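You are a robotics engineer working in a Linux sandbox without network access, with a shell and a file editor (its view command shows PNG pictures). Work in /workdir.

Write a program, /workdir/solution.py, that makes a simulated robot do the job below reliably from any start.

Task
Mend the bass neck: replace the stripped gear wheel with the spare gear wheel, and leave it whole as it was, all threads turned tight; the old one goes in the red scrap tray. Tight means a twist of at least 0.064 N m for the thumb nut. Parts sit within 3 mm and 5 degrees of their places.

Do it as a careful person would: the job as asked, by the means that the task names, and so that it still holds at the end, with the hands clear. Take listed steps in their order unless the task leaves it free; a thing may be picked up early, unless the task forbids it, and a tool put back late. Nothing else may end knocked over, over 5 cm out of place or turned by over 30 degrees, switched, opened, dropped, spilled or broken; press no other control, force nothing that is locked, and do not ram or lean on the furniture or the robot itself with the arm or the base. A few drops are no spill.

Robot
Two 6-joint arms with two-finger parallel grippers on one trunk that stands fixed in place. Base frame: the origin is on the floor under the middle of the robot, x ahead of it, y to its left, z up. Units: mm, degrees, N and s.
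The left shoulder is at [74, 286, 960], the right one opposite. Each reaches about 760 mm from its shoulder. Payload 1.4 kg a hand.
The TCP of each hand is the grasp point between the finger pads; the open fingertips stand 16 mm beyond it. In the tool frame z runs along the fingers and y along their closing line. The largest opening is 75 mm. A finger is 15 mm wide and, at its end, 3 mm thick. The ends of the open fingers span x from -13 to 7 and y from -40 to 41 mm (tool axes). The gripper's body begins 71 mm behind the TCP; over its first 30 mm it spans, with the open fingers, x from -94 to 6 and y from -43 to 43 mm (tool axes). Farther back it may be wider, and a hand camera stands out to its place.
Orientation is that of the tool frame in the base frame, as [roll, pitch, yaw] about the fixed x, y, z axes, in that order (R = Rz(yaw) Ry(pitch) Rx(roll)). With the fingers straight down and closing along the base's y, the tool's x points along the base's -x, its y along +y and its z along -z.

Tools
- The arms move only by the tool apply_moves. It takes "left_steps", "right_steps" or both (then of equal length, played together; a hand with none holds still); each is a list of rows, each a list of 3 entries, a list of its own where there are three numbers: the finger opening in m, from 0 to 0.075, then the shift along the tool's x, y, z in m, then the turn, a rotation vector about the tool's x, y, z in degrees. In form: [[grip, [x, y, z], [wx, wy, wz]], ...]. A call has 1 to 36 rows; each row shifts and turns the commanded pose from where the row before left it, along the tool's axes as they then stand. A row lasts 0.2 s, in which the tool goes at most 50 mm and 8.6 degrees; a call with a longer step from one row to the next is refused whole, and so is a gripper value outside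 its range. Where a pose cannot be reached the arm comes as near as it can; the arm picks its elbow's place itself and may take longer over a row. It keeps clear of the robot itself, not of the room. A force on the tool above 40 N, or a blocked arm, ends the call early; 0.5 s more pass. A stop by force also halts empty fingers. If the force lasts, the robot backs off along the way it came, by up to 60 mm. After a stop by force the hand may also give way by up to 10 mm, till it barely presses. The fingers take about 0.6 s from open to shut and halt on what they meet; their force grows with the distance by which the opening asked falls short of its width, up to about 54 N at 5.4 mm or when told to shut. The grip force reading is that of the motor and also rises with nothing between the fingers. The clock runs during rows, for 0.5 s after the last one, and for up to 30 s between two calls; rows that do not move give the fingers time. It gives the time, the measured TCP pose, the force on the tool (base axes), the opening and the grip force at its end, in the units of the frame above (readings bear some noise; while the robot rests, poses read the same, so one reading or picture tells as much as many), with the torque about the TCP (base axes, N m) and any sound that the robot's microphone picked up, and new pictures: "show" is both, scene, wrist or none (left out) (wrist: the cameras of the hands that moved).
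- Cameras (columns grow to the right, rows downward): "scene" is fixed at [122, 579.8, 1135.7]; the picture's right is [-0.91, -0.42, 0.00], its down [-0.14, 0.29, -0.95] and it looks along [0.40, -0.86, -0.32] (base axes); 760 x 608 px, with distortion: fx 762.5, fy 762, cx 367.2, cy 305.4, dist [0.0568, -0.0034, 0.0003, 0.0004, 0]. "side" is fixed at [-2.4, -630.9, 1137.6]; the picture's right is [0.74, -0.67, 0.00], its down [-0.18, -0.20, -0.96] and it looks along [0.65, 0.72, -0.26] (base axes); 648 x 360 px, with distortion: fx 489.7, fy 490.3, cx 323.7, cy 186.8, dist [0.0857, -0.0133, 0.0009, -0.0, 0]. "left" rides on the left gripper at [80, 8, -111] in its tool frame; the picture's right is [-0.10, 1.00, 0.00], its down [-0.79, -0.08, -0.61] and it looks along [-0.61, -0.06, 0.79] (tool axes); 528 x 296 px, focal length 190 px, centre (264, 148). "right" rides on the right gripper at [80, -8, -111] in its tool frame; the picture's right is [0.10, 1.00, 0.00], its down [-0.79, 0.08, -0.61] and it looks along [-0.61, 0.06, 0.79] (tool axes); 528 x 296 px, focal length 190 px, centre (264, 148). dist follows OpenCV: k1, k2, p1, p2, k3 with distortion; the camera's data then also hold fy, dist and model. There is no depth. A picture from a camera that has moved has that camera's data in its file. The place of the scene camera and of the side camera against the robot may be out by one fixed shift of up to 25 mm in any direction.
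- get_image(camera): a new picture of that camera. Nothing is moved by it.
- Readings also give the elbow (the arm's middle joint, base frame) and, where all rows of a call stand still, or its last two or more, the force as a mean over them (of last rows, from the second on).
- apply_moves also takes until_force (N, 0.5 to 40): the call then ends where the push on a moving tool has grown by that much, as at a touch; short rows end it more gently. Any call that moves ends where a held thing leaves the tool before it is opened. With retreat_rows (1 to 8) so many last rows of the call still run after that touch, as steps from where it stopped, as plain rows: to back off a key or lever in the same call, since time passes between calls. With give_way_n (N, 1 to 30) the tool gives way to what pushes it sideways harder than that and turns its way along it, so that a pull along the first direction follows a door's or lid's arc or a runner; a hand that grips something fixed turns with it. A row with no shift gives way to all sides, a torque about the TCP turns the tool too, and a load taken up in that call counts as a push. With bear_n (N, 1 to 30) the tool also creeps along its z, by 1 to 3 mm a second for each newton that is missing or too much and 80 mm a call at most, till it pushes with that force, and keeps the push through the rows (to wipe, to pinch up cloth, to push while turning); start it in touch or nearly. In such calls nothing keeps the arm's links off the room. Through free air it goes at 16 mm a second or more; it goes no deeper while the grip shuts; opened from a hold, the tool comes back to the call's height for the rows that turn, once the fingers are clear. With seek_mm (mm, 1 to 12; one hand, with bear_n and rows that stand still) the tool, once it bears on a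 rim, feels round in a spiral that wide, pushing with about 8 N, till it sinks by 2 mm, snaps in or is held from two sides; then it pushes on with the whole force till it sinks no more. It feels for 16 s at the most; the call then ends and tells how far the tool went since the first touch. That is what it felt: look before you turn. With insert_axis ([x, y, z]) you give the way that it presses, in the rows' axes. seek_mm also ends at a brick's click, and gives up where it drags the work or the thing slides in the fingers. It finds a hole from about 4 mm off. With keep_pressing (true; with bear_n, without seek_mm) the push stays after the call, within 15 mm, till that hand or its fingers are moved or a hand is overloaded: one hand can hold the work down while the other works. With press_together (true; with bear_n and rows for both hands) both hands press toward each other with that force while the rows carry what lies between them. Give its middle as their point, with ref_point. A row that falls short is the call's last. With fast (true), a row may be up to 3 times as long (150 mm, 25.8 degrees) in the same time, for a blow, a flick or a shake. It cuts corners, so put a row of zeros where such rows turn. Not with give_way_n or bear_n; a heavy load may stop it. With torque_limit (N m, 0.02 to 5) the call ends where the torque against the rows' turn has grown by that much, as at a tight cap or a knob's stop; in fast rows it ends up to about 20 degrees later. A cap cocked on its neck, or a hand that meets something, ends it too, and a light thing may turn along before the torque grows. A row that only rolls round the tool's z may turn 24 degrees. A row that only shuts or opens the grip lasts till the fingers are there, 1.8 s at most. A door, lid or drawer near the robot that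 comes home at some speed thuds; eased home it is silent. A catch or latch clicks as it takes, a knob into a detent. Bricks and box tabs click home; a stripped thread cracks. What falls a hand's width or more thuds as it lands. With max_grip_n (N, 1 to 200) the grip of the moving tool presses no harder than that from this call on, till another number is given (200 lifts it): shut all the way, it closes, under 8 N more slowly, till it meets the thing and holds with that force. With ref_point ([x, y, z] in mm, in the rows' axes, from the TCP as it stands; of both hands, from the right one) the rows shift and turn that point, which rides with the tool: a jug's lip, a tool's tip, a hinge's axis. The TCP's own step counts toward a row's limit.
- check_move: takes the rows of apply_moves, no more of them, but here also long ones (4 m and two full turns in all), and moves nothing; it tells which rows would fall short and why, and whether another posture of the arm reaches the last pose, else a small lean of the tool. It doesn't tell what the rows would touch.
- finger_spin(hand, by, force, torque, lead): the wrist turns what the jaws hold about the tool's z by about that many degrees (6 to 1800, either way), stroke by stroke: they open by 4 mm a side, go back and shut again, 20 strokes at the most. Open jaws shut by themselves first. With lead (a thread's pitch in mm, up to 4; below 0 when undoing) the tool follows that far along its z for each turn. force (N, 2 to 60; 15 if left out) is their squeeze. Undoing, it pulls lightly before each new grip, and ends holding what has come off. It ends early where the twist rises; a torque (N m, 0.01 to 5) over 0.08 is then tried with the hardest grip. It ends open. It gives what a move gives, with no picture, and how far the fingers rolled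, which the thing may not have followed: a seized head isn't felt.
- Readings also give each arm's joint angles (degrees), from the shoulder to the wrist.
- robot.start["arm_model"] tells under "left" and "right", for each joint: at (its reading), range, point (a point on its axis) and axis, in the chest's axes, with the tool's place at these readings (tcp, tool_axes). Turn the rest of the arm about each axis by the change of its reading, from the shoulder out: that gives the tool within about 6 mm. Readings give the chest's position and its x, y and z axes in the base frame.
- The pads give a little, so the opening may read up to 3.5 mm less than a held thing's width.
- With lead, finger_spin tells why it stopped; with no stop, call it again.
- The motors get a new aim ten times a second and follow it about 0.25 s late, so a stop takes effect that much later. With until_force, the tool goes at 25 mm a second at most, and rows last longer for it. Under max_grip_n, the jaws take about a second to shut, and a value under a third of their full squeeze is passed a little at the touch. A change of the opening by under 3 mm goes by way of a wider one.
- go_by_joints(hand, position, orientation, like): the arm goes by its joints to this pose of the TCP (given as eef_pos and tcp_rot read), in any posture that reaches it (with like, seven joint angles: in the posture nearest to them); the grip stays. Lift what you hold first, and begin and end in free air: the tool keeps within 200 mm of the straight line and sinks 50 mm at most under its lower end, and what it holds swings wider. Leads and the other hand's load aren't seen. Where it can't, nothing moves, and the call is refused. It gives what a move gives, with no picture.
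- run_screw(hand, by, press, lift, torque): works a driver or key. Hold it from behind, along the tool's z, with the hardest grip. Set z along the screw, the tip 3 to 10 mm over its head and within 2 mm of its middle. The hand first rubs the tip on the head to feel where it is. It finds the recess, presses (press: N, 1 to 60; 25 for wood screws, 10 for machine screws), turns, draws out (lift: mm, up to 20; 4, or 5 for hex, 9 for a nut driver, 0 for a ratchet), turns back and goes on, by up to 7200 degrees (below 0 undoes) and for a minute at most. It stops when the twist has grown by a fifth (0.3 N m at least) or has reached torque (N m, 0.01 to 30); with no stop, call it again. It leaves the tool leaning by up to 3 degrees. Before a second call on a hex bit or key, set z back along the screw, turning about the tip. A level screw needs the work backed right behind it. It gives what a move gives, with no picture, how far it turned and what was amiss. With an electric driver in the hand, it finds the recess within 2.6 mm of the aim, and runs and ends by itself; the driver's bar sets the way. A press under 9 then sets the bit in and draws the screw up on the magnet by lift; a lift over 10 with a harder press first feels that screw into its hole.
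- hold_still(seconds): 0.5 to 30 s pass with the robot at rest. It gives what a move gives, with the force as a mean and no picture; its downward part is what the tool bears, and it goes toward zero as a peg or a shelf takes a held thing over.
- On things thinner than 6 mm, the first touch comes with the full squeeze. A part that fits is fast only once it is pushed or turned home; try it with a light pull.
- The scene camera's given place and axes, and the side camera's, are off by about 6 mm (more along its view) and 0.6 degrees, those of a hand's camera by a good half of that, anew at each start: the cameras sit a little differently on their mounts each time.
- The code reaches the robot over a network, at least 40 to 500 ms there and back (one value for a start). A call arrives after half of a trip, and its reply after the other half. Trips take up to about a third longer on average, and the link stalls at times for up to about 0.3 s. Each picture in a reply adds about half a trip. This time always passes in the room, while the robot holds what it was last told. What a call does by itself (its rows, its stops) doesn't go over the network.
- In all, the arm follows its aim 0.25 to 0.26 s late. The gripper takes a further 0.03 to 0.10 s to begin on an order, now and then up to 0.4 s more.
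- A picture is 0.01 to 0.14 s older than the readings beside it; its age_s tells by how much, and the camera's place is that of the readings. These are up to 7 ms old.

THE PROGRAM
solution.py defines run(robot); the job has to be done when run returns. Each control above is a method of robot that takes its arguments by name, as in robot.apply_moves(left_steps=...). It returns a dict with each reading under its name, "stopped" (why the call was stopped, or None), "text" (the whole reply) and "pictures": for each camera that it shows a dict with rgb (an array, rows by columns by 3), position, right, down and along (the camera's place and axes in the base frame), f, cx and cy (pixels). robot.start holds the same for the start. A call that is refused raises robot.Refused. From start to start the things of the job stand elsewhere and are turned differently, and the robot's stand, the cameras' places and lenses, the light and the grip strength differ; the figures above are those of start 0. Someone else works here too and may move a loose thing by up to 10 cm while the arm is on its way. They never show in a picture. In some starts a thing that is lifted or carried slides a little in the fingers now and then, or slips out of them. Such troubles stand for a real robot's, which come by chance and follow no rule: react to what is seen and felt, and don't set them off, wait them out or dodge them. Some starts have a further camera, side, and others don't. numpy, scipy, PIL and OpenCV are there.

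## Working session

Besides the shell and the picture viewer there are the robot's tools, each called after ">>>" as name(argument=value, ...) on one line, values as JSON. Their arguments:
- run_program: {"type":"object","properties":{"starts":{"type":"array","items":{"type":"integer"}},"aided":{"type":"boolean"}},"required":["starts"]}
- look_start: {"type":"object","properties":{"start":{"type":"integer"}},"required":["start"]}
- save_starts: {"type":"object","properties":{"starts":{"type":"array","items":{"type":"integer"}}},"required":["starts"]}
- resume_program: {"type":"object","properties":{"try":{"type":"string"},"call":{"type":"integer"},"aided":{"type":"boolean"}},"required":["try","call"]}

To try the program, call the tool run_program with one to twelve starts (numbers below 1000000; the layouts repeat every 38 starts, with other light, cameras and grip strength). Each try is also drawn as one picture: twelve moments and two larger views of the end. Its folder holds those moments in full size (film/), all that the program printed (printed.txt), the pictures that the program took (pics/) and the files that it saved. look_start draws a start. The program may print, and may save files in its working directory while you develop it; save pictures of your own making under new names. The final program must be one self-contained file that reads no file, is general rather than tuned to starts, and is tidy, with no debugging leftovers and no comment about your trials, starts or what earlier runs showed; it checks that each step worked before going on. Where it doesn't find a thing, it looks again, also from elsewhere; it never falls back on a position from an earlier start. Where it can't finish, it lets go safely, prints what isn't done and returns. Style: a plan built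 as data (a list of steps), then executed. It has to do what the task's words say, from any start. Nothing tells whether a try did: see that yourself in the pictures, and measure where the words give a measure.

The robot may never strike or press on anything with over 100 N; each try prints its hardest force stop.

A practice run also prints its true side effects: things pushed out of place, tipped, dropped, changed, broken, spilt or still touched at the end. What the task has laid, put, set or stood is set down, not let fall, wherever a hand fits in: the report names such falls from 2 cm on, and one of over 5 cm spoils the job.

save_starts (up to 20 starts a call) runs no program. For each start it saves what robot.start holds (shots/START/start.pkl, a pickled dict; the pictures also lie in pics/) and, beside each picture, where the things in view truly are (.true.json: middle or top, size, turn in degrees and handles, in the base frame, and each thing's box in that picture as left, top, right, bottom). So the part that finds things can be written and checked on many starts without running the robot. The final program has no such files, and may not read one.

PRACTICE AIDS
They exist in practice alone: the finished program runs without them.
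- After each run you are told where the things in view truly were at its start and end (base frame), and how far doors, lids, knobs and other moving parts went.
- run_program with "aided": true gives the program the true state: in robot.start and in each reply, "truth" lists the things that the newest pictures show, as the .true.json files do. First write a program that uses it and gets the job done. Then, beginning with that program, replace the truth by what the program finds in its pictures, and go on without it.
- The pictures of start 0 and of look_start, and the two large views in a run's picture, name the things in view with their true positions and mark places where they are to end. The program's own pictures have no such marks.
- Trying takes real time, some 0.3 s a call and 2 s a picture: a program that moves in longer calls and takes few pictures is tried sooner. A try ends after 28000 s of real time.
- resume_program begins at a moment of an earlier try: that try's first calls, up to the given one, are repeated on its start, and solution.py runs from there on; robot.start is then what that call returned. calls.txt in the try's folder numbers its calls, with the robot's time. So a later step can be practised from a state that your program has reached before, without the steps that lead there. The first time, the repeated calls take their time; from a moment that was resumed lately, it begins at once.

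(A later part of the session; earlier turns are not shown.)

```bash
cd /workdir; wc -l src/*.py devrun.py; ls runs | tail -5; cat src/a_base.py
```

```text
  314 src/a_base.py
  213 src/b_arm.py
  139 src/c_head.py
  166 src/d_mat.py
  570 src/e_job.py
   29 devrun.py
 1431 total
015_start32
015_start33
015_start5
016_start1
017_start1
"""Replace the stripped gear wheel of a bass tuner, guided by the hand cameras.

Lengths are in mm and angles in radians, unless a name says otherwise.
"""
import itertools
from collections import namedtuple

import cv2
import numpy as np
from scipy import ndimage
from scipy.optimize import least_squares, minimize
from scipy.spatial.transform import Rotation

UP = np.array([0.0, 0.0, 1.0])
DEG = np.pi / 180

# The parts of a tuner. seat: the height of a part's underside below the top of the stack;
# tint: how much warmer, greener and lighter than the blue mat it looks.
Part = namedtuple("Part", "name radius height seat tint")
NUT = Part("thumb nut", 9.0, 8.0, 8.0, (0.28, -0.05, -1.2))
WASHER = Part("washer", 8.0, 5.0, 13.0, (0.33, 0.02, 0.8))
OLD = Part("stripped gear wheel", 12.5, 8.0, 21.0, (1.1, 0.05, -0.65))
SPARE = Part("spare gear wheel", 12.5, 8.0, 21.0, (1.45, 0.3, 0.2))
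TUNER_GRID = (76.0, 54.0)       # along and across the neck
STACK_OVER_TABLE = 82.0

# The right gripper in its tool frame (the left one is its mirror image).
TIP = 16.0
FINGER = np.array([(-44.0, 2.05, -26.55), (-17.85, 0.2, 1.75), (-4.8, 0.1, 15.7), (5.15, 0.2, 15.95),
                   (5.85, 2.6, 16.35), (5.95, 7.5, -11.1), (6.3, 24.05, -51.4)])
FINGER_HULL = np.array([(6, 3, 16), (-5, 3, 16), (6, 8, -11), (-20, 3, 0), (6, 16, -31), (-44, 8, -26),
                        (6, 25, -50), (-45, 25, -50), (-68, 8, -38), (-92, 8, -44)], float)
BODY_HULL = np.array([(6, 48, -71), (6, -48, -71), (-94, 48, -71), (-94, -48, -71), (45, -8, -116),
                      (85, 3, -106), (85, -19, -106), (101, 3, -122), (101, -19, -122)], float)
CAMERA_PLACE = np.array([80.3, -8.0, -110.6])
CAMERA_AXES = Rotation.from_matrix([[0.0973, -0.7868, -0.6095], [0.9953, 0.0768, 0.0598],
                                    [-0.0003, -0.6124, 0.7906]]).as_matrix()


class Trouble(Exception):
    """A step that did not work out."""


class Stopped(Trouble):
    """A move that ended early."""


# ---------------------------------------------------------------- geometry

def turn(vector):
    return cv2.Rodrigues(np.asarray(vector, float))[0]


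def turn_vector(matrix):
    return Rotation.from_matrix(matrix).as_rotvec()


def pointing(heading, lean=0.0):
    """Tool axes for fingers that point down, leaning by lean towards where the camera faces."""
    return turn([0, 0, heading]) @ np.diag([-1.0, 1.0, -1.0]) @ turn([0, -lean, 0])


def heading_of(axes):
    return np.arctan2(-axes[0, 1], axes[1, 1])


def length(vector):
    return float(np.linalg.norm(vector))


def unit(vectors):
    return vectors / np.maximum(np.linalg.norm(vectors, axis=-1, keepdims=True), 1e-9)


def at_height(point, z):
    return np.array([point[0], point[1], z], float)


def circle(count):
    angle = (np.arange(count) + 0.5) * 2 * np.pi / count
    return np.stack([np.cos(angle), np.sin(angle), 0 * angle], -1)


class Chain:
    """An arm's kinematics."""
    JOINTS = [0, 1, 3, 4, 5, 6]

    def __init__(self, start, side):
        model = start["arm_model"][side]
        chest = np.array(start["chest position"], float)
        axes = np.array(start["chest axes"], float).T
        self.home = np.radians(np.array(model["at"])[self.JOINTS])
        self.low, self.high = np.radians(np.array(model["range"])[self.JOINTS]).T
        self.points = np.array(model["point"])[self.JOINTS] @ axes.T + chest
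        self.axes = unit(np.array(model["axis"])[self.JOINTS] @ axes.T)
        self.tcp = axes @ model["tcp"] + chest
        self.tool = Rotation.from_matrix(axes @ np.array(model["tool_axes"]).T).as_matrix()

    def links(self, joints):
        rot, shift, axes, points = np.eye(3), np.zeros(3), [], []
        for axis, point, angle in zip(self.axes, self.points, joints - self.home):
            axes.append(rot @ axis)
            points.append(rot @ point + shift)
            rot = rot @ turn(axis * angle)
            shift = points[-1] - rot @ point
        return rot @ self.tcp + shift, rot @ self.tool, np.array(axes), np.array(points)

    def pose(self, joints):
        return self.links(joints)[:2]

    def solve(self, place, rot, joints):
        """Joint angles for a pose, near the given ones; None if out of reach. Limits aren't looked at."""
        for _ in range(40):
            tcp, tool, axes, points = self.links(joints)
            miss = np.r_[place - tcp, 200 * turn_vector(rot @ tool.T)]
            if length(miss) < 0.01:
                return joints
            slope = np.vstack([np.cross(axes, tcp - points).T, 200 * axes.T])
            step = np.linalg.solve(slope.T @ slope + 20 * np.eye(6), slope.T @ miss)
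            joints = joints + step * min(1.0, 0.4 / np.abs(step).max())
        return None

    def room(self, joints):
        """The least angle that is left to a joint's end or to a straight elbow."""
        return min((joints - self.low).min(), (self.high - joints).min(), joints[2] - 14 * DEG)


# ---------------------------------------------------------------- pictures

def sample(image, pixels):
    flat = pixels.reshape(-1, 2)
    values = ndimage.map_coordinates(image, [flat[:, 1], flat[:, 0]], order=1, mode="nearest")
    return values.reshape(pixels.shape[:-1])


def find_edges(image, pixels, normals, reach):
    """Along each normal, the offset and the strength of the best rising edge within reach."""
    along = np.arange(-reach - 1, reach + 1.01, 0.25)
    profile = sample(image, pixels[:, None] + along[None, :, None] * normals[:, None])
    rise = ndimage.gaussian_filter1d(profile[:, 4:] - profile[:, :-4], 1.5, axis=1)
    along = along[2:-2]
    peak = np.zeros(rise.shape, bool)
    peak[:, 1:-1] = (rise[:, 1:-1] >= rise[:, 2:]) & (rise[:, 1:-1] > rise[:, :-2])
    score = peak * np.sqrt(np.maximum(rise, 0)) * np.exp(-0.5 * (along / (0.9 * reach)) ** 2)
    best, row = np.clip(score.argmax(1), 1, len(along) - 2), np.arange(len(pixels))
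    before, top, after = rise[row, best - 1], rise[row, best], rise[row, best + 1]
    fine = np.clip(0.5 * (before - after) / np.minimum(before - 2 * top + after, -1e-6), -1, 1)
    return along[best] + 0.25 * fine, top * peak[row, best]


def fit_edges(measure, prior, reaches, start=None, noise=0.4, tolerance=0.55):
    """Fit parameters of prior covariance prior to edges.

    measure(x, reach) gives each edge's offset in pixels, its weight and the offset's slope by x.
    Returns the parameters, their covariance and which edges agree with them.
    """
    stiffness = np.linalg.inv(prior)
    x = np.zeros(len(prior)) if start is None else np.array(start, float)
    for reach in reaches:
        offset, trust, slope = measure(x, reach)
        step = np.zeros(len(x))
        for _ in range(6):
            miss = offset - slope @ step
            weight = trust / (1 + (miss / (0.25 * reach)) ** 2) ** 2 / noise ** 2
            normal = slope.T @ (slope * weight[:, None]) + stiffness
            step = np.linalg.solve(normal, slope.T @ (weight * offset) - stiffness @ x)
        x = x + step
    return x, np.linalg.inv(normal), (trust > 0.2) & (np.abs(miss) < tolerance)


class View:
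    """A picture and the pose of the camera that took it."""

    def __init__(self, picture, place=None, axes=None):
        self.picture = picture
        self.rgb = picture["rgb"].astype(np.float32)
        self.grey = self.rgb.mean(2)
        self.free = np.ones(self.grey.shape, np.float32)
        self.tint = None
        self.focal = np.array([picture["f"], picture.get("fy", picture["f"])])
        self.centre = np.array([picture["cx"], picture["cy"]]) - 0.5
        self.bend = picture["dist"][:2] if "dist" in picture else (0.0, 0.0)
        self.place = np.array(picture["position"], float) if place is None else place
        self.axes = np.array([picture[k] for k in ("right", "down", "along")]).T if axes is None else axes

    def posed(self, place, axes):
        view = object.__new__(View)
        view.__dict__.update(self.__dict__, place=place, axes=axes)
        return view

    def moved(self, x):
        return self.posed(self.place + x[:3], turn(x[3:6]) @ self.axes)

    def stretch(self, flat):
        square = np.minimum((flat ** 2).sum(-1, keepdims=True), 2.0)
        return 1 + self.bend[0] * square + self.bend[1] * square ** 2

    def project(self, points):
        local = (np.asarray(points) - self.place) @ self.axes
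        flat = local[..., :2] / np.maximum(local[..., 2:], 1e-3)
        return self.centre + self.focal * flat * self.stretch(flat)

    def on_plane(self, pixels, z):
        bent = flat = (np.asarray(pixels, float) - self.centre) / self.focal
        for _ in range(4):
            flat = bent / self.stretch(flat)
        rays = np.concatenate([flat, np.ones(flat.shape[:-1] + (1,))], -1) @ self.axes.T
        return self.place + rays * (z - self.place[2]) / np.minimum(rays[..., 2:], -1e-3)

    def sees(self, pixels):
        """1 where a pixel is in the picture and clear of the gripper."""
        size = np.array(self.grey.shape[::-1])
        inside = ((pixels > 2) & (pixels < size - 3)).all(-1)
        return inside * (sample(self.free, pixels) > 0.99)

    def from_above(self, image, middle, half, step=1.0):
        """The image as a map of the level plane through middle: values, validity and the points."""
        line = np.arange(-half, half + 1e-6, step)
        points = np.stack(np.broadcast_arrays(line[None] + middle[0], line[:, None] + middle[1], middle[2]), -1)
        pixels = np.clip(self.project(points), -1e4, 1e4).astype(np.float32)
        return cv2.remap(image, pixels, None, cv2.INTER_LINEAR), self.sees(pixels) > 0, points

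    def normals(self, points, tangents, outward):
        """Pixels of outline points, and the outline's normals there."""
        pixels = self.project(points)
        along = self.project(points + 0.01 * tangents) - pixels
        normals = unit(np.stack([along[:, 1], -along[:, 0]], -1))
        side = ((self.project(points + 0.01 * outward) - pixels) * normals).sum(1)
        return pixels, normals * np.where(side < 0, -1, 1)[:, None]

    def outline(self, top, radius, height, count=48, axes=np.eye(3)):
        """The outline of an upright cylinder: its points, their pixels and the normals."""
        outward = circle(count) @ axes.T
        points = top + radius * outward
        points -= np.outer(((self.place - points) * outward).sum(1) > 0, height * axes[:, 2])
        return (points,) + self.normals(points, np.cross(axes[:, 2], outward), outward)

    def shift_slope(self, points, normals):
        """How far edges move along their normals as the points shift."""
        pixels = self.project(points)
        return np.stack([((self.project(points + 0.01 * e) - pixels) * normals).sum(1) * 100
                         for e in np.eye(3)], -1)

    def pose_slope(self, points, normals):
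        """How far edges move along their normals as the camera shifts and turns."""
        slope = self.shift_slope(points, normals)
        return -np.hstack([slope, np.cross(points - self.place, slope)])

    def hide(self, points, margin=3):
        corners = np.clip(self.project(points), -3000, 3000)
        hull = cv2.convexHull(np.round(corners * 16).astype(np.int32))
        cv2.fillConvexPoly(self.free, hull, 0.0, cv2.LINE_8, 4)
        cv2.polylines(self.free, [hull], True, 0.0, margin, cv2.LINE_8, 4)


class Mount:
    """Where a hand's camera sits in the tool frame, found from the fingers' outline in its pictures."""
    SAMPLES = (8, 5, 4, 2, 8, 12)

    def __init__(self, side):
        self.mirror = np.array([1.0, 1.0 if side == "right" else -1.0, 1.0])
        self.place = CAMERA_PLACE * self.mirror
        self.axes = self.mirror[:, None] * CAMERA_AXES * [self.mirror[1], 1, 1]
        self.shots = []
        self.nominal = (self.place, self.axes)

    def finger_outline(self, view, opening):
        points, tangents, flip = [], [], []
        for side in (1, -1):
            corners = (FINGER + [0, opening / 2, 0]) * [1, side, 1]
            for a, b, count in zip(corners, corners[1:], self.SAMPLES):
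                for share in (np.arange(count) + 1) / (count + 1):
                    points.append(a + share * (b - a))
                    tangents.append(side * (b - a))
        points = np.array(points)
        pixels = view.project(points)
        along = view.project(points + 0.01 * np.array(tangents)) - pixels
        return points, pixels, unit(np.stack([along[:, 1], -along[:, 0]], -1))

    def learn(self, picture, opening):
        """Take in one more picture of the wide open, empty fingers."""
        self.shots.append((View(picture, *self.nominal), opening))
        shifts = np.array(list(itertools.product(np.arange(-11.0, 11.1), repeat=3)))
        score = 0
        for view, width in self.shots[-3:]:
            points, _, normals = self.finger_outline(view, width)
            light = ndimage.gaussian_filter(np.log(view.grey + 10), 0.8)
            pixels = view.project(points[None] - shifts[:, None])
            rise = sample(light, pixels + 1.5 * normals) - sample(light, pixels - 1.5 * normals)
            score = score + np.clip(rise, -0.2, 0.4).mean(1)

        def measure(x, reach):
            found = []
            for shot, gap in self.shots:
                shot = shot.moved(x)
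                spots, seen, outward = self.finger_outline(shot, gap)
                offset, strength = find_edges(shot.grey, seen, outward, reach)
                found.append((offset, np.clip((strength - 5) / 15, 0, 1), shot.pose_slope(spots, outward)))
            return [np.concatenate(column) for column in zip(*found)]

        prior = np.diag([3.0] * 3 + [0.3 * DEG] * 3) ** 2
        x, _, _ = fit_edges(measure, prior, (3, 2, 1.5, 1.5), np.r_[shifts[score.argmax()], 0, 0, 0], 0.25)
        fitted = self.shots[0][0].moved(x)
        self.place, self.axes = fitted.place, fitted.axes

    def view(self, picture, opening):
        """The picture as a view in the tool frame, with the gripper masked."""
        view = View(picture, self.place, self.axes)
        base = np.array([(6.3, 25.5, -68.0), (6.0, 0.0, -68.0), (-90.0, 2.0, -68.0), (-90.0, 25.5, -68.0)])
        for side in (1, -1):
            for piece in (FINGER[1:6], np.vstack([FINGER[[0, 1, 5, 6]], base])):
                view.hide((piece + [0, opening / 2, 0]) * [1, side, 1])
        view.hide(np.array(list(itertools.product((7.0, -90.0), (-48.0, 48.0), (-61.0, -115.0)))))
        return view
```

```bash
cd /workdir; cat src/b_arm.py; cat devrun.py
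```

```text
# ---------------------------------------------------------------- the arms

class Load:
    """A part in the fingers: the middle of its underside and its axes, in the tool frame."""

    def __init__(self, part, bottom, pose):
        place, rot = pose
        self.part, self.bottom, self.axes = part, rot.T @ (bottom - place), rot.T
        self.bottom[1] = 0.0

    def rims(self, margin=0.0):
        rim = circle(12) * (self.part.radius + margin)
        return self.bottom + np.vstack([rim - margin * UP, rim + (self.part.height + margin) * UP]) @ self.axes.T


class Arm:
    """One arm: its motion, and its true pose as far as the readings and the pictures tell it.

    The true pose is that of the joint readings plus an error. The error (an offset and some play
    in each joint, and a shift of the whole) is estimated by a Kalman filter from sightings of the nuts.
    """
    PLAY = np.array([0.15, 0.15, 0.25, 0.25, 0.2, 0.2]) * DEG
    STICKING = np.array([0.2, 0.5, 0.45, -0.3, 0.12, 0.25]) * DEG

    def __init__(self, robot, side):
        self.robot, self.side = robot, side
        self.chain = Chain(robot.start, side)
        self.mount = Mount(side)
        self.error = np.zeros(15)
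        self.doubt = np.diag(np.r_[np.array([3, 2, 3, 3, 3, 3]) * DEG, self.PLAY, [12.0] * 3]) ** 2
        self.joints = self.chain.home
        self.read(robot.start)
        self.aim = self.joints
        self.grip = 75.0
        self.load = None
        self.parked = self.sighted = False
        self.mount.learn(robot.start["pictures"][side], self.opening)
        self.mat = mat_colour(robot.start["pictures"][side])

    def read(self, reply):
        self.reply = reply
        self.opening = reply[self.side + "_opening"]
        self.twist = reply[self.side + "_torque"][2]
        rough = np.radians(np.array(reply[self.side + "_joint angles"])[Chain.JOINTS])
        rot = Rotation.from_euler("xyz", reply[self.side + "_tcp_rot"], degrees=True).as_matrix()
        joints = self.chain.solve(np.array(reply[self.side + "_eef_pos"]), rot, rough)
        joints = rough if joints is None else joints
        moved, self.joints = np.abs(joints - self.joints), joints
        kept = np.exp(-0.2 - moved / (0.5 * DEG))
        fade = np.r_[np.ones(6), kept, np.ones(3)]
        self.error = self.error * fade
        drift = (0.04 * DEG) ** 2 * moved / DEG
        self.doubt = np.outer(fade, fade) * self.doubt + np.diag(np.r_[drift, self.PLAY ** 2 * (1 - kept ** 2), 0, 0, 0])

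    @property
    def slack(self):
        return self.error[:6] + self.error[6:12]

    def pose(self, joints=None):
        """The true pose of the tool."""
        place, rot = self.chain.pose((self.joints if joints is None else joints) + self.slack)
        return place + self.error[12:], rot

    def tips(self):
        """The true place of the point between the fingertips."""
        place, rot = self.pose()
        return place + TIP * rot[:, 2]

    def bearing(self, point):
        """The heading from the arm's base to a point."""
        out = point - self.chain.points[0]
        return np.arctan2(out[1], out[0])

    def holds(self, part):
        return -4.0 < self.opening - 2 * part.radius < 1.7 or (part is OLD and 20 < self.opening < 26)

    def hull(self, opening):
        """Points on the outside of the hand, in the tool frame."""
        fingers = np.vstack([(FINGER_HULL + [0, opening / 2, 0]) * [1, side, 1] for side in (1, -1)])
        return np.vstack([fingers, BODY_HULL * self.mount.mirror])

    def joints_for(self, place, rot, near=None):
        """The joint readings at which the tool truly has this pose; None if there are none."""
        if near is None:
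            near = np.array([self.bearing(place) * self.chain.axes[0, 2], 0.8, 1.2, 1.1, np.pi / 2, 0.0])
            twist = turn_vector(self.chain.pose(near)[1].T @ rot)[2]
            near[5] = twist * np.sign(self.chain.axes[5] @ self.chain.tool[:, 2])
        joints = self.chain.solve(place - self.error[12:], rot, near + self.slack)
        return None if joints is None else joints - self.slack

    def room_at(self, place, rot):
        joints = self.joints_for(place, rot)
        return -np.pi if joints is None else self.chain.room(joints)

    # -- seeing

    def hand_view(self):
        """The hand camera's latest picture, as a view in the tool frame."""
        if self.side not in self.reply.get("pictures", {}):
            self.reply["pictures"] = self.robot.get_image(camera=self.side)["pictures"]
        view = self.mount.view(self.reply["pictures"][self.side], self.opening)
        view.tint = tints(view.rgb, self.mat)
        return view

    def view(self):
        """The hand camera's latest picture without the load, posed as the filter has it."""
        view, (place, rot) = self.hand_view(), self.pose()
        if self.load:
            view.hide(self.load.rims(1.5))
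        return view.posed(place + rot @ view.place, rot @ view.axes)

    def camera_doubt(self, view):
        """The slope of the camera's pose by the filter's state, and the pose's covariance."""
        _, _, axes, points = self.chain.links(self.joints + self.slack)
        by_joint = np.vstack([np.cross(axes, view.place - self.error[12:] - points).T, axes.T])
        slope = np.hstack([by_joint, by_joint, np.eye(6, 3)])
        return slope, slope @ self.doubt @ slope.T + np.diag([0.1] * 3 + [0.05 * DEG] * 3) ** 2

    def correct(self, view, change, left):
        """Take in that the camera's pose differs from the view's by change, with the covariance left."""
        slope, spread = self.camera_doubt(view)
        gain = self.doubt @ slope.T @ np.linalg.inv(spread)
        self.error = self.error + gain @ change
        self.doubt = self.doubt - gain @ (spread - left) @ gain.T
        self.sighted = True

    # -- moving

    def play(self, path, grips=None, **options):
        """Send the arm's aim through these joint readings, a row for each."""
        grips = [self.grip] * len(path) if grips is None else grips
        show = options.pop("show", "none")
        for first in range(0, len(path), 36):
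            rows, (place, rot) = [], self.chain.pose(self.aim)
            for joints, grip in zip(path[first:first + 36], grips[first:first + 36]):
                next_place, next_rot = self.chain.pose(joints)
                rows.append([float(grip) / 1000, (rot.T @ (next_place - place) / 1000).tolist(),
                             np.degrees(turn_vector(rot.T @ next_rot)).tolist()])
                place, rot, self.aim, self.grip = next_place, next_rot, joints, grip
            last = first + 36 >= len(path)
            try:
                reply = self.robot.apply_moves(**{self.side + "_steps": rows}, show=show if last else "none", **options)
            except self.robot.Refused as refusal:
                self.aim = self.joints
                raise Trouble(f"a move was refused: {refusal}")
            self.read(reply)
            if reply["stopped"] or "short by" in reply["text"] or "out of reach" in reply["text"]:
                self.aim = self.joints
                raise Stopped(f"the {self.side} arm stopped: {reply['stopped'] or 'out of reach'}")
        if self.load and not self.holds(self.load.part):
            raise Trouble(f"the {self.load.part.name} has left the fingers")

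    def line(self, place, rot, start=None, step=25.0):
        """Joint readings along the straight line to a true pose, from the aim or from start."""
        joints = self.aim if start is None else start
        origin, tool = self.pose(joints)
        goal = self.joints_for(place, rot)
        if goal is None or self.chain.room(goal) < 0:
            raise Trouble(f"the {self.side} arm can't reach {np.round(place)}")
        count = int(max(1, np.ceil(length(place - origin) / step), np.ceil(np.abs(goal - joints).max() / (6 * DEG)),
                        np.ceil(length(turn_vector(tool.T @ rot)) / (6 * DEG))))
        path, first = [], joints
        for share in np.arange(1, count + 1) / count:
            blend = first + share * (goal - first)
            joints = self.joints_for(origin + share * (place - origin), self.pose(blend)[1], blend)
            path.append(joints if joints is not None and self.chain.room(joints) > 0 else blend)
        return self.in_small_steps(first, path)

    def in_small_steps(self, joints, path):
        fine = []
        for goal in path:
            (a, rot_a), (b, rot_b) = self.chain.pose(joints), self.chain.pose(goal)
            count = int(max(length(b - a) / 40, length(turn_vector(rot_a.T @ rot_b)) / (7.5 * DEG))) + 1
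            fine += [joints + (goal - joints) * (k + 1) / count for k in range(count)]
            joints = goal
        return fine

    def shake(self, joints):
        """A dying wiggle about these readings, which frees the joints from their friction."""
        return [joints + self.STICKING * size * (-1) ** k for k, size in enumerate(np.linspace(2, 0.2, 12))] + [joints]

    def go(self, place, rot, grip=None, step=25.0, shake=False, **options):
        """Go to a true pose in a straight line."""
        path = self.line(place, rot, None, step)
        self.grip = self.grip if grip is None else grip
        self.play(path + (self.shake(path[-1]) if shake else path[-1:]), **options)

    def settle(self, place, rot, **options):
        """Go to a true pose in free air, and learn by how much the arm sags there."""
        self.go(place, rot, shake=True, **options)
        self.aim = self.joints

    def swing(self, place, headings, rise=0.0, round_point=(0.0, 0.0), **options):
        """Roll the upright tool from the first heading to the second, with a point of it (x, y) kept at place."""
        path, joints = [], self.aim
        count = int(abs(headings[1] - headings[0]) / (7 * DEG)) + 1
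        for share in np.arange(1, count + 1) / count:
            rot = pointing(np.interp(share, (0, 1), headings))
            joints = self.joints_for(place + share * rise * UP - rot @ at_height(round_point, 0), rot, joints)
            if joints is None:
                raise Trouble(f"the {self.side} hand can't turn over {np.round(place)}")
            path.append(joints)
        self.play(self.in_small_steps(self.aim, path) + path[-1:], **options)

    def close(self, force=200, **options):
        self.grip = 0.0
        self.play([self.aim] * 2, max_grip_n=force, **options)

    def open(self, opening):
        self.grip, self.load = opening, None
        self.play([self.aim] * 2)
"""development wrapper: records calls, logs the estimate beside the truth"""
from dev import *
import traceback,time
G={}
load(G)
def main(robot,run=None,n=10**9,patch=None):
    rec=Rec(robot,run,n) if run else Rec(robot)
    f=open('trace.txt' if robot else '/workdir/tmp/trace.txt','w')
    Arm=G['Arm']; read=Arm.read; jobs=[]
    init=G['Repair'].__init__
    def init2(s,r): jobs.append(s); init(s,r)
    G['Repair'].__init__=init2
    def read2(s,reply):
        read(s,reply)
        st=[x.name for x in traceback.extract_stack() if x.filename.startswith('/workdir/src')][2:-1]
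        j=jobs[-1]; H=getattr(j,'head',None); ref=H.work-np.array([0,0,0]) if H is not None and H.work is not None else np.zeros(3)
        p,M=s.pose(); sd=s.side
        f.write('#%d t%.0f %s %s tip %s h%.0f l%.0f op %.1f gf %.0f F %s Tz %.2f %s\n'%(rec.n,reply['clock'],sd[0],'>'.join(st),s.tips()-ref,G['heading_of'](M)/G['DEG'],np.degrees(np.arccos(min(1,-M[2,2]))),s.opening,reply[sd+'_gripper_force'],np.array(reply[sd+'_contact_force']),s.twist,extra(reply)[:200] if rec.n else ''));f.flush()
    Arm.read=read2
    def pr(*a):
        t=' '.join(map(str,a)); f.write('== '+t+'\n'); f.flush()
        if not t.startswith('done:'): print('#%d'%rec.n,t)
    G['print']=pr
    G['note']=lambda *a:(f.write('   '+' '.join(map(str,a))+'\n'),f.flush())
    if patch: patch(G,rec,jobs)
    t0=time.time()
    try: G['run'](rec)
    except EndOfLog: print('end of log',rec.n)
    return jobs[-1]
```

```bash
cd /workdir; cat src/c_head.py src/d_mat.py
```

```text
# ---------------------------------------------------------------- the headstock

def nut_like_spots(view, middle, half):
    """Dark rings round a bright stud in the level plane through middle: rows of x, y and contrast."""
    light, valid, points = view.from_above(np.log(view.rgb.max(2) + 8), middle, half)
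    radius = np.hypot(*np.mgrid[-14:15, -14:15])

    def mean(image, low, high):
        ring = ((radius >= low) & (radius < high)).astype(np.float32)
        return cv2.filter2D(image.astype(np.float32), -1, ring / ring.sum())

    body = mean(light, 4.5, 7.5)
    score = np.minimum(ndimage.maximum_filter(mean(light, 0, 1.6), 3) - body, mean(light, 10.5, 13) - body)
    score *= mean(valid, 0, 7) > 0.8
    peaks = (score == ndimage.maximum_filter(score, 11)) & (score > 0.3)
    spots = np.c_[points[peaks][:, :2], score[peaks]]
    return spots[np.argsort(-spots[:, 2])[:14]]


def fit_nuts(view, tops, prior, start=None, reaches=(4, 3, 2, 1.5, 1.5)):
    """The change of the camera's pose that lays the nuts' outlines on the picture."""
    def measure(x, reach):
        moved = view.moved(x)
        points, pixels, normals = map(np.concatenate, zip(*[moved.outline(t, NUT.radius, NUT.height) for t in tops]))
        pixels = pixels + x[6] * normals
        offset, strength = find_edges(view.grey, pixels, normals, reach)
        trust = np.clip((strength - 6) / 20, 0, 1) * view.sees(pixels)
        return offset, trust, np.c_[moved.pose_slope(points, normals), np.ones(len(points))]

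    spread = np.diag([0.0] * 6 + [0.15 ** 2])
    spread[:6, :6] = prior
    x, left, good = fit_edges(measure, spread, reaches, None if start is None else np.r_[start, 0])
    return x[:6], left[:6, :6], good.reshape(len(tops), -1).mean(1)


class Head:
    """The four tuners. All places are reckoned from where their nuts were first seen."""

    def __init__(self, middle, heading):
        self.middle, self.heading = np.array(middle, float), heading
        self.along, self.across = turn([0, 0, heading])[:, :2].T
        self.tops = np.array([self.middle + (a * TUNER_GRID[0] * self.along + b * TUNER_GRID[1] * self.across) / 2
                              for a in (-1, 1) for b in (-1, 1)])
        self.marks = list(range(4))
        self.table = self.middle[2] - STACK_OVER_TABLE
        self.work = self.others = None      # the top of the stripped tuner's stack, and the other three

    @classmethod
    def find(cls, view, prior):
        """The headstock in a view from high above, or None."""
        best, found = 2.0, None
        for z in view.place[2] - np.array([180.0, 225.0, 280.0]):
            spots = nut_like_spots(view, view.on_plane(view.centre, z), 220)[:, :2]
            for a, b in itertools.permutations(spots, 2):
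                scale = length(b - a) / TUNER_GRID[0]
                across = np.array([a[1] - b[1], b[0] - a[0]]) * TUNER_GRID[1] / TUNER_GRID[0]
                corners = np.array([a, b, a + across, b + across])
                gaps = np.linalg.norm(spots[None] - corners[:, None], axis=2)
                if abs(scale - 1) < 0.15 and (gaps.min(1) < 10).sum() >= 3:
                    head = cls(view.place + (at_height(corners.mean(0), z) - view.place) / scale,
                               np.arctan2(b[1] - a[1], b[0] - a[0]))
                    shares = fit_nuts(view, head.tops, prior, reaches=(6, 4, 3, 2, 1.5))[2]
                    if shares.sum() > best:
                        best, found = shares.sum(), head
        return found

    def rings(self):
        return np.vstack([self.tops[k] + 13 * circle(8) for k in self.marks])

    @staticmethod
    def face(view, middle, radius):
        """Pixels of a ring's half on the camera's side, or None where they are hidden."""
        outward = circle(40)
        pixels = view.project(middle + radius * outward[outward @ unit(at_height(view.place - middle, 0)) > 0.2])
        return pixels if len(pixels) and view.sees(pixels).all() else None

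    def pick_stripped(self, views):
        """The stripped gear wheel is dull brown where the others are yellow."""
        yellows = []
        for top in self.tops:
            faces = [(view, self.face(view, top - (WASHER.seat + 0.5) * UP, 11.3)) for view in views]
            seen = [np.median(sample(view.rgb[..., 1] - view.rgb[..., 2], pixels))
                    for view, pixels in faces if pixels is not None]
            yellows.append(np.median(seen) if seen else np.inf)
        worst, *others = np.argsort(yellows)
        if not yellows[worst] < 0.6 * yellows[others[0]] < np.inf:
            raise Trouble("no gear wheel looks stripped")
        self.work, self.others = self.tops[worst], others

    def shows(self, view, part):
        """Whether this part is the top one on the stud, by the colour where its face should be."""
        pixels = self.face(view, self.work - (part.seat - part.height) * UP, part.radius - 2.3)
        if pixels is None:
            return False
        warm, green = (np.median(sample(view.tint[..., k], pixels)) for k in range(2))
        return (warm > 1.0 and green > 0.12) == (part is SPARE)

    def stands_higher(self, view):
        """By how much the mended tuner's nut stands higher than the others."""
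        def measure(x, reach):
            points, pixels, normals = view.outline(self.work + x * UP, NUT.radius, NUT.height)
            offset, strength = find_edges(view.grey, pixels, normals, reach)
            return offset, np.clip((strength - 3) / 12, 0, 1) * view.sees(pixels), view.shift_slope(points, normals)[:, 2:]

        fits = [fit_edges(measure, np.array([[25.0]]), (3, 2, 1.5), [start]) for start in (-5.0, 0.0, 5.0)]
        return max(fits, key=lambda fit: fit[2].sum())[0][0]

    def guesses(self, view, prior):
        """Changes of the camera's pose that lay the nuts on nut-like spots, the likeliest first."""
        tops, spots = self.tops[self.marks], nut_like_spots(view, self.middle, 110)
        whiten, tried = np.linalg.inv(np.linalg.cholesky(prior)), {}
        for top, spot in itertools.product(tops, spots):
            gaps = np.linalg.norm(spots[None, :, :2] - (tops - top)[:, None, :2] - spot[:2], axis=2)
            pairs = tuple((k, j) for k, j in enumerate(gaps.argmin(1)) if gaps[k, j] < 14)
            if len(pairs) < 2 or pairs in tried or length(spot[:2] - top[:2]) > 60:
                continue
            mine, seen = map(list, zip(*pairs))
            pixels = view.project(np.c_[spots[seen, :2], tops[mine, 2]])
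            fit = least_squares(lambda x: np.r_[(view.moved(x).project(tops[mine]) - pixels).ravel(), whiten @ x],
                                np.zeros(6), x_scale=[1] * 3 + [0.01] * 3)
            tried[pairs] = (fit.cost - 6 * len(pairs), fit.x)
        return [x for _, x in sorted(tried.values(), key=lambda entry: entry[0])[:3]]

    def sight(self, arm):
        """Correct the arm's pose by the nuts in its picture. Gives the number of nuts that were seen."""
        view = arm.view()
        prior, tops = arm.camera_doubt(view)[1], self.tops[self.marks]
        shown = np.array([view.sees(view.outline(top, NUT.radius, NUT.height)[1]).mean() for top in tops])
        fits = [fit_nuts(view, tops, prior)]
        if fits[0][2].sum() < 0.7 * shown.sum():
            fits += [fit_nuts(view, tops, prior, start) for start in self.guesses(view, prior)]
        change, left, shares = max(fits, key=lambda fit: fit[2].sum())
        count = int((shares > 0.5).sum())
        if count < 1 or shares.sum() < 0.55 * shown.sum():
            return 0
        arm.correct(view, change, left)
        return count


# ---------------------------------------------------------------- the mat and what lies on it

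def log_colours(rgb):
    return np.log(cv2.GaussianBlur(rgb.astype(np.float32), (0, 0), 0.8) + 4)


def mat_colour(picture):
    """The logarithm of the blue mat's colour, as this camera renders it."""
    colours = log_colours(picture["rgb"]).reshape(-1, 3)
    blue = np.where(colours.mean(1) > np.log(30), colours[:, 2] - colours[:, 0], -9)
    level = np.percentile(blue, 93)
    for _ in range(4):
        near = np.abs(blue - level) < 0.12
        level = np.median(blue[near])
    return np.median(colours[near], 0)


def tints(rgb, mat):
    """For each pixel, how much warmer, greener and lighter than the mat it is."""
    return (log_colours(rgb) - mat) @ np.array([[1, -0.5, 1 / 3], [0, 1, 1 / 3], [-1, -0.5, 1 / 3]], np.float32)


def mat_mask(view):
    warm, green, light = np.moveaxis(view.tint, -1, 0)
    return ((np.abs(warm + 0.02) < 0.22) & (np.abs(green) < 0.08) & (light > -1.5) & (light < 0.55)) * view.free


def red_mask(view):
    warm, green, _ = np.moveaxis(view.tint, -1, 0)
    return ((warm > 0.8) & (green < -0.17 * warm)) * view.free


def likeness(view, part):
    """An image that is about 0 on the mat and 1 on the part."""
    weights = np.array(part.tint) / np.array([0.1, 0.06, 0.25]) ** 2
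    return view.tint @ (weights / (weights @ part.tint)).astype(np.float32)


def fit_part(view, part, top, spread, axes=np.eye(3)):
    """Lay a part's outline on its edges against the mat: its top's middle, and the share that was found."""
    image = -likeness(view, part)

    def measure(x, reach):
        points, pixels, normals = view.outline(top + x[:3], part.radius + x[3], part.height, axes=axes)
        offset, strength = find_edges(image, pixels, normals, reach)
        slope = view.shift_slope(points, normals)
        outward = circle(len(points)) @ axes.T
        trust = np.clip((strength - 0.05) / 0.1, 0, 1) * view.sees(pixels + normals)
        return offset, trust, np.c_[slope, (slope * outward).sum(1)]

    x, _, good = fit_edges(measure, np.diag(np.r_[spread, 0.5]) ** 2, (6, 4, 3.5, 3), noise=0.7, tolerance=1.3)
    _, pixels, normals = view.outline(top + x[:3], part.radius, part.height, axes=axes)
    return top + x[:3], min(1.0, good.mean() / max(view.sees(pixels + normals).mean(), 0.5))


def find_part(view, part, middle, half):
    """Where such a part lies on the mat within half of middle, or None."""
    step, mask, plane = (1.0 if half < 150 else 2.0), mat_mask(view), middle + part.height * UP
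    mat, valid, points = view.from_above(mask, plane, half, step)
    body = view.from_above(np.clip(2 * likeness(view, part), 0, 1) * (1 - mask), plane, half, step)[0] * valid
    size = int((part.radius + 14) / step)
    radius = step * np.hypot(*np.mgrid[-size:size + 1, -size:size + 1])

    def mean(image, low, high):
        ring = ((radius >= low) & (radius < high)).astype(np.float32)
        return cv2.filter2D(image.astype(np.float32), -1, ring / ring.sum(), borderType=cv2.BORDER_CONSTANT)

    outer = (part.radius + 2, part.radius + 12)
    score = mean(body, 4.0, part.radius) * mean(mat, *outer) / np.maximum(mean(valid, *outer), 0.5)
    score = cv2.GaussianBlur(score, (0, 0), 1.0)
    peaks = (score == ndimage.maximum_filter(score, int(16 / step))) & (score > 0.2)
    best, found = 0.5, None
    for top in points[peaks][np.argsort(-score[peaks])[:10]]:
        top, share = fit_part(view, part, top, (5.0, 5.0, 0.01))
        face = view.project(top + (part.radius + 3) / 2 * circle(24))
        ring = view.project(top - part.height / 2 * UP + (part.radius + 9) * circle(32))
        around = sample(mask, ring) > 0.5
        if around.sum() < 10 or view.sees(face).mean() < 0.6 or unit(view.place - top)[2] < 0.5:
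            continue
        tint = np.array([np.median(sample(view.tint[..., k], face)) for k in range(3)])
        tint[2] -= np.median(sample(view.tint[..., 2], ring[around]))
        oddness = {kind: length((tint - kind.tint) / [0.35, 0.12, 0.45]) for kind in (NUT, WASHER, OLD, SPARE)}
        expected = np.exp(-(length(top - plane) / 15) ** 2)
        quality = share * min(1.0, around.sum() / view.sees(ring).sum()) - 0.11 * oddness[part] ** 2 + 0.25 * expected
        if quality > best and min(oddness, key=oddness.get) is part:
            best, found = quality, top - part.height * UP
    return found


class Tray:
    """The red scrap tray."""
    HALF, WALL, HEIGHT, FLOOR = np.array([55.0, 40.0]), 5.0, 28.0, 4.0

    def __init__(self, middle, heading):
        self.middle, self.heading, self.axes = middle, heading, turn([0, 0, heading])
        box = itertools.product(*zip(-self.HALF, self.HALF), (0.0, self.HEIGHT))
        self.corners = middle + np.array(list(box)) @ self.axes.T
        self.floor = middle + self.FLOOR * UP

    def match(self, view, red):
        """How well the tray's outline and the red pixels cover each other."""
        hull = cv2.convexHull(np.round(np.clip(view.project(self.corners), -3000, 3000) * 16).astype(np.int32))
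        shape = cv2.fillConvexPoly(np.zeros(red.shape, np.float32), hull, 1.0, cv2.LINE_8, 4) * view.free
        common = (shape * red).sum()
        return common / max(shape.sum() + red.sum() - common, 0.7 * cv2.contourArea(hull) / 256, 1.0)

    @classmethod
    def find(cls, view, middle):
        """The tray in a view of the mat around middle, or None."""
        red = cv2.morphologyEx(red_mask(view), cv2.MORPH_CLOSE, np.ones((5, 5))) * view.free
        plan, valid, points = view.from_above(red, middle + cls.HEIGHT / 2 * UP, 400, 4.0)
        density = cv2.blur(plan * valid, (17, 17))
        if density.max() < 0.6:
            return None
        guess = at_height(points[density > 0.95 * density.max()].mean(0), middle[2])
        rows, columns = np.nonzero(red)
        far = np.linalg.norm(view.on_plane(np.c_[columns, rows], guess[2] + cls.HEIGHT / 2) - guess, axis=1) > 120
        red[rows[far], columns[far]] = 0

        def posed(x):
            return cls(guess + [x[0], x[1], 0], x[2] / 50)

        fits = [minimize(lambda x: -posed(x).match(view, red), np.zeros(3), method="Nelder-Mead", options={
            "initial_simplex": np.array([0, 0, 50 * heading]) + 10 * np.eye(4, 3), "xatol": 0.3, "fatol": 0.002})
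            for heading in np.arange(4) * np.pi / 4]
        best = min(fits, key=lambda fit: fit.fun)
        return posed(best.x) if -best.fun > 0.75 else None

    def still_there(self, view):
        """Whether what the view shows of the tray's place is red."""
        red, valid, points = view.from_above(red_mask(view), self.middle + self.HEIGHT * UP, 70, 2.0)
        inside = valid & (np.abs((points - self.middle) @ self.axes)[..., :2] < self.HALF - 5).all(-1)
        return inside.sum() < 50 or red[inside].mean() > 0.8

    def clears(self, points):
        """Which points are in or over the tray without touching its walls."""
        local = (points - self.middle) @ self.axes
        beyond = (np.abs(local[..., :2]) - self.HALF).max(-1)
        return (beyond < -self.WALL) | ((beyond < 15) & (local[..., 2] > self.HEIGHT + 3))

    def holds(self, view, part):
        """Whether something of the part's size hides the red of the floor."""
        floor, valid, points = view.from_above(red_mask(view), self.middle + (self.FLOOR + part.height) * UP, 70)
        inside = (np.abs((points - self.middle) @ self.axes)[..., :2] < self.HALF - self.WALL - 3).all(-1)
        hidden = cv2.morphologyEx((valid & inside & (floor < 0.5)).astype(np.uint8), cv2.MORPH_OPEN, np.ones((4, 4)))
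        return hidden.sum() > part.radius ** 2


class Space:
    """What is known to be free: any point that a camera has seen the mat through."""

    def __init__(self):
        self.views = []

    def add(self, view):
        mask = cv2.erode(mat_mask(view), np.ones((3, 3)), borderType=cv2.BORDER_CONSTANT, borderValue=0)
        self.views = self.views[:16] + self.views[16:][-8:] + [(view, mask)]

    def free(self, points):
        flat = points.reshape(-1, 3)
        free = np.zeros(len(flat), bool)
        for view, mask in self.views:
            free[~free] = sample(mask, view.project(flat[~free])) > 0.9
        return free.reshape(points.shape[:-1])
```

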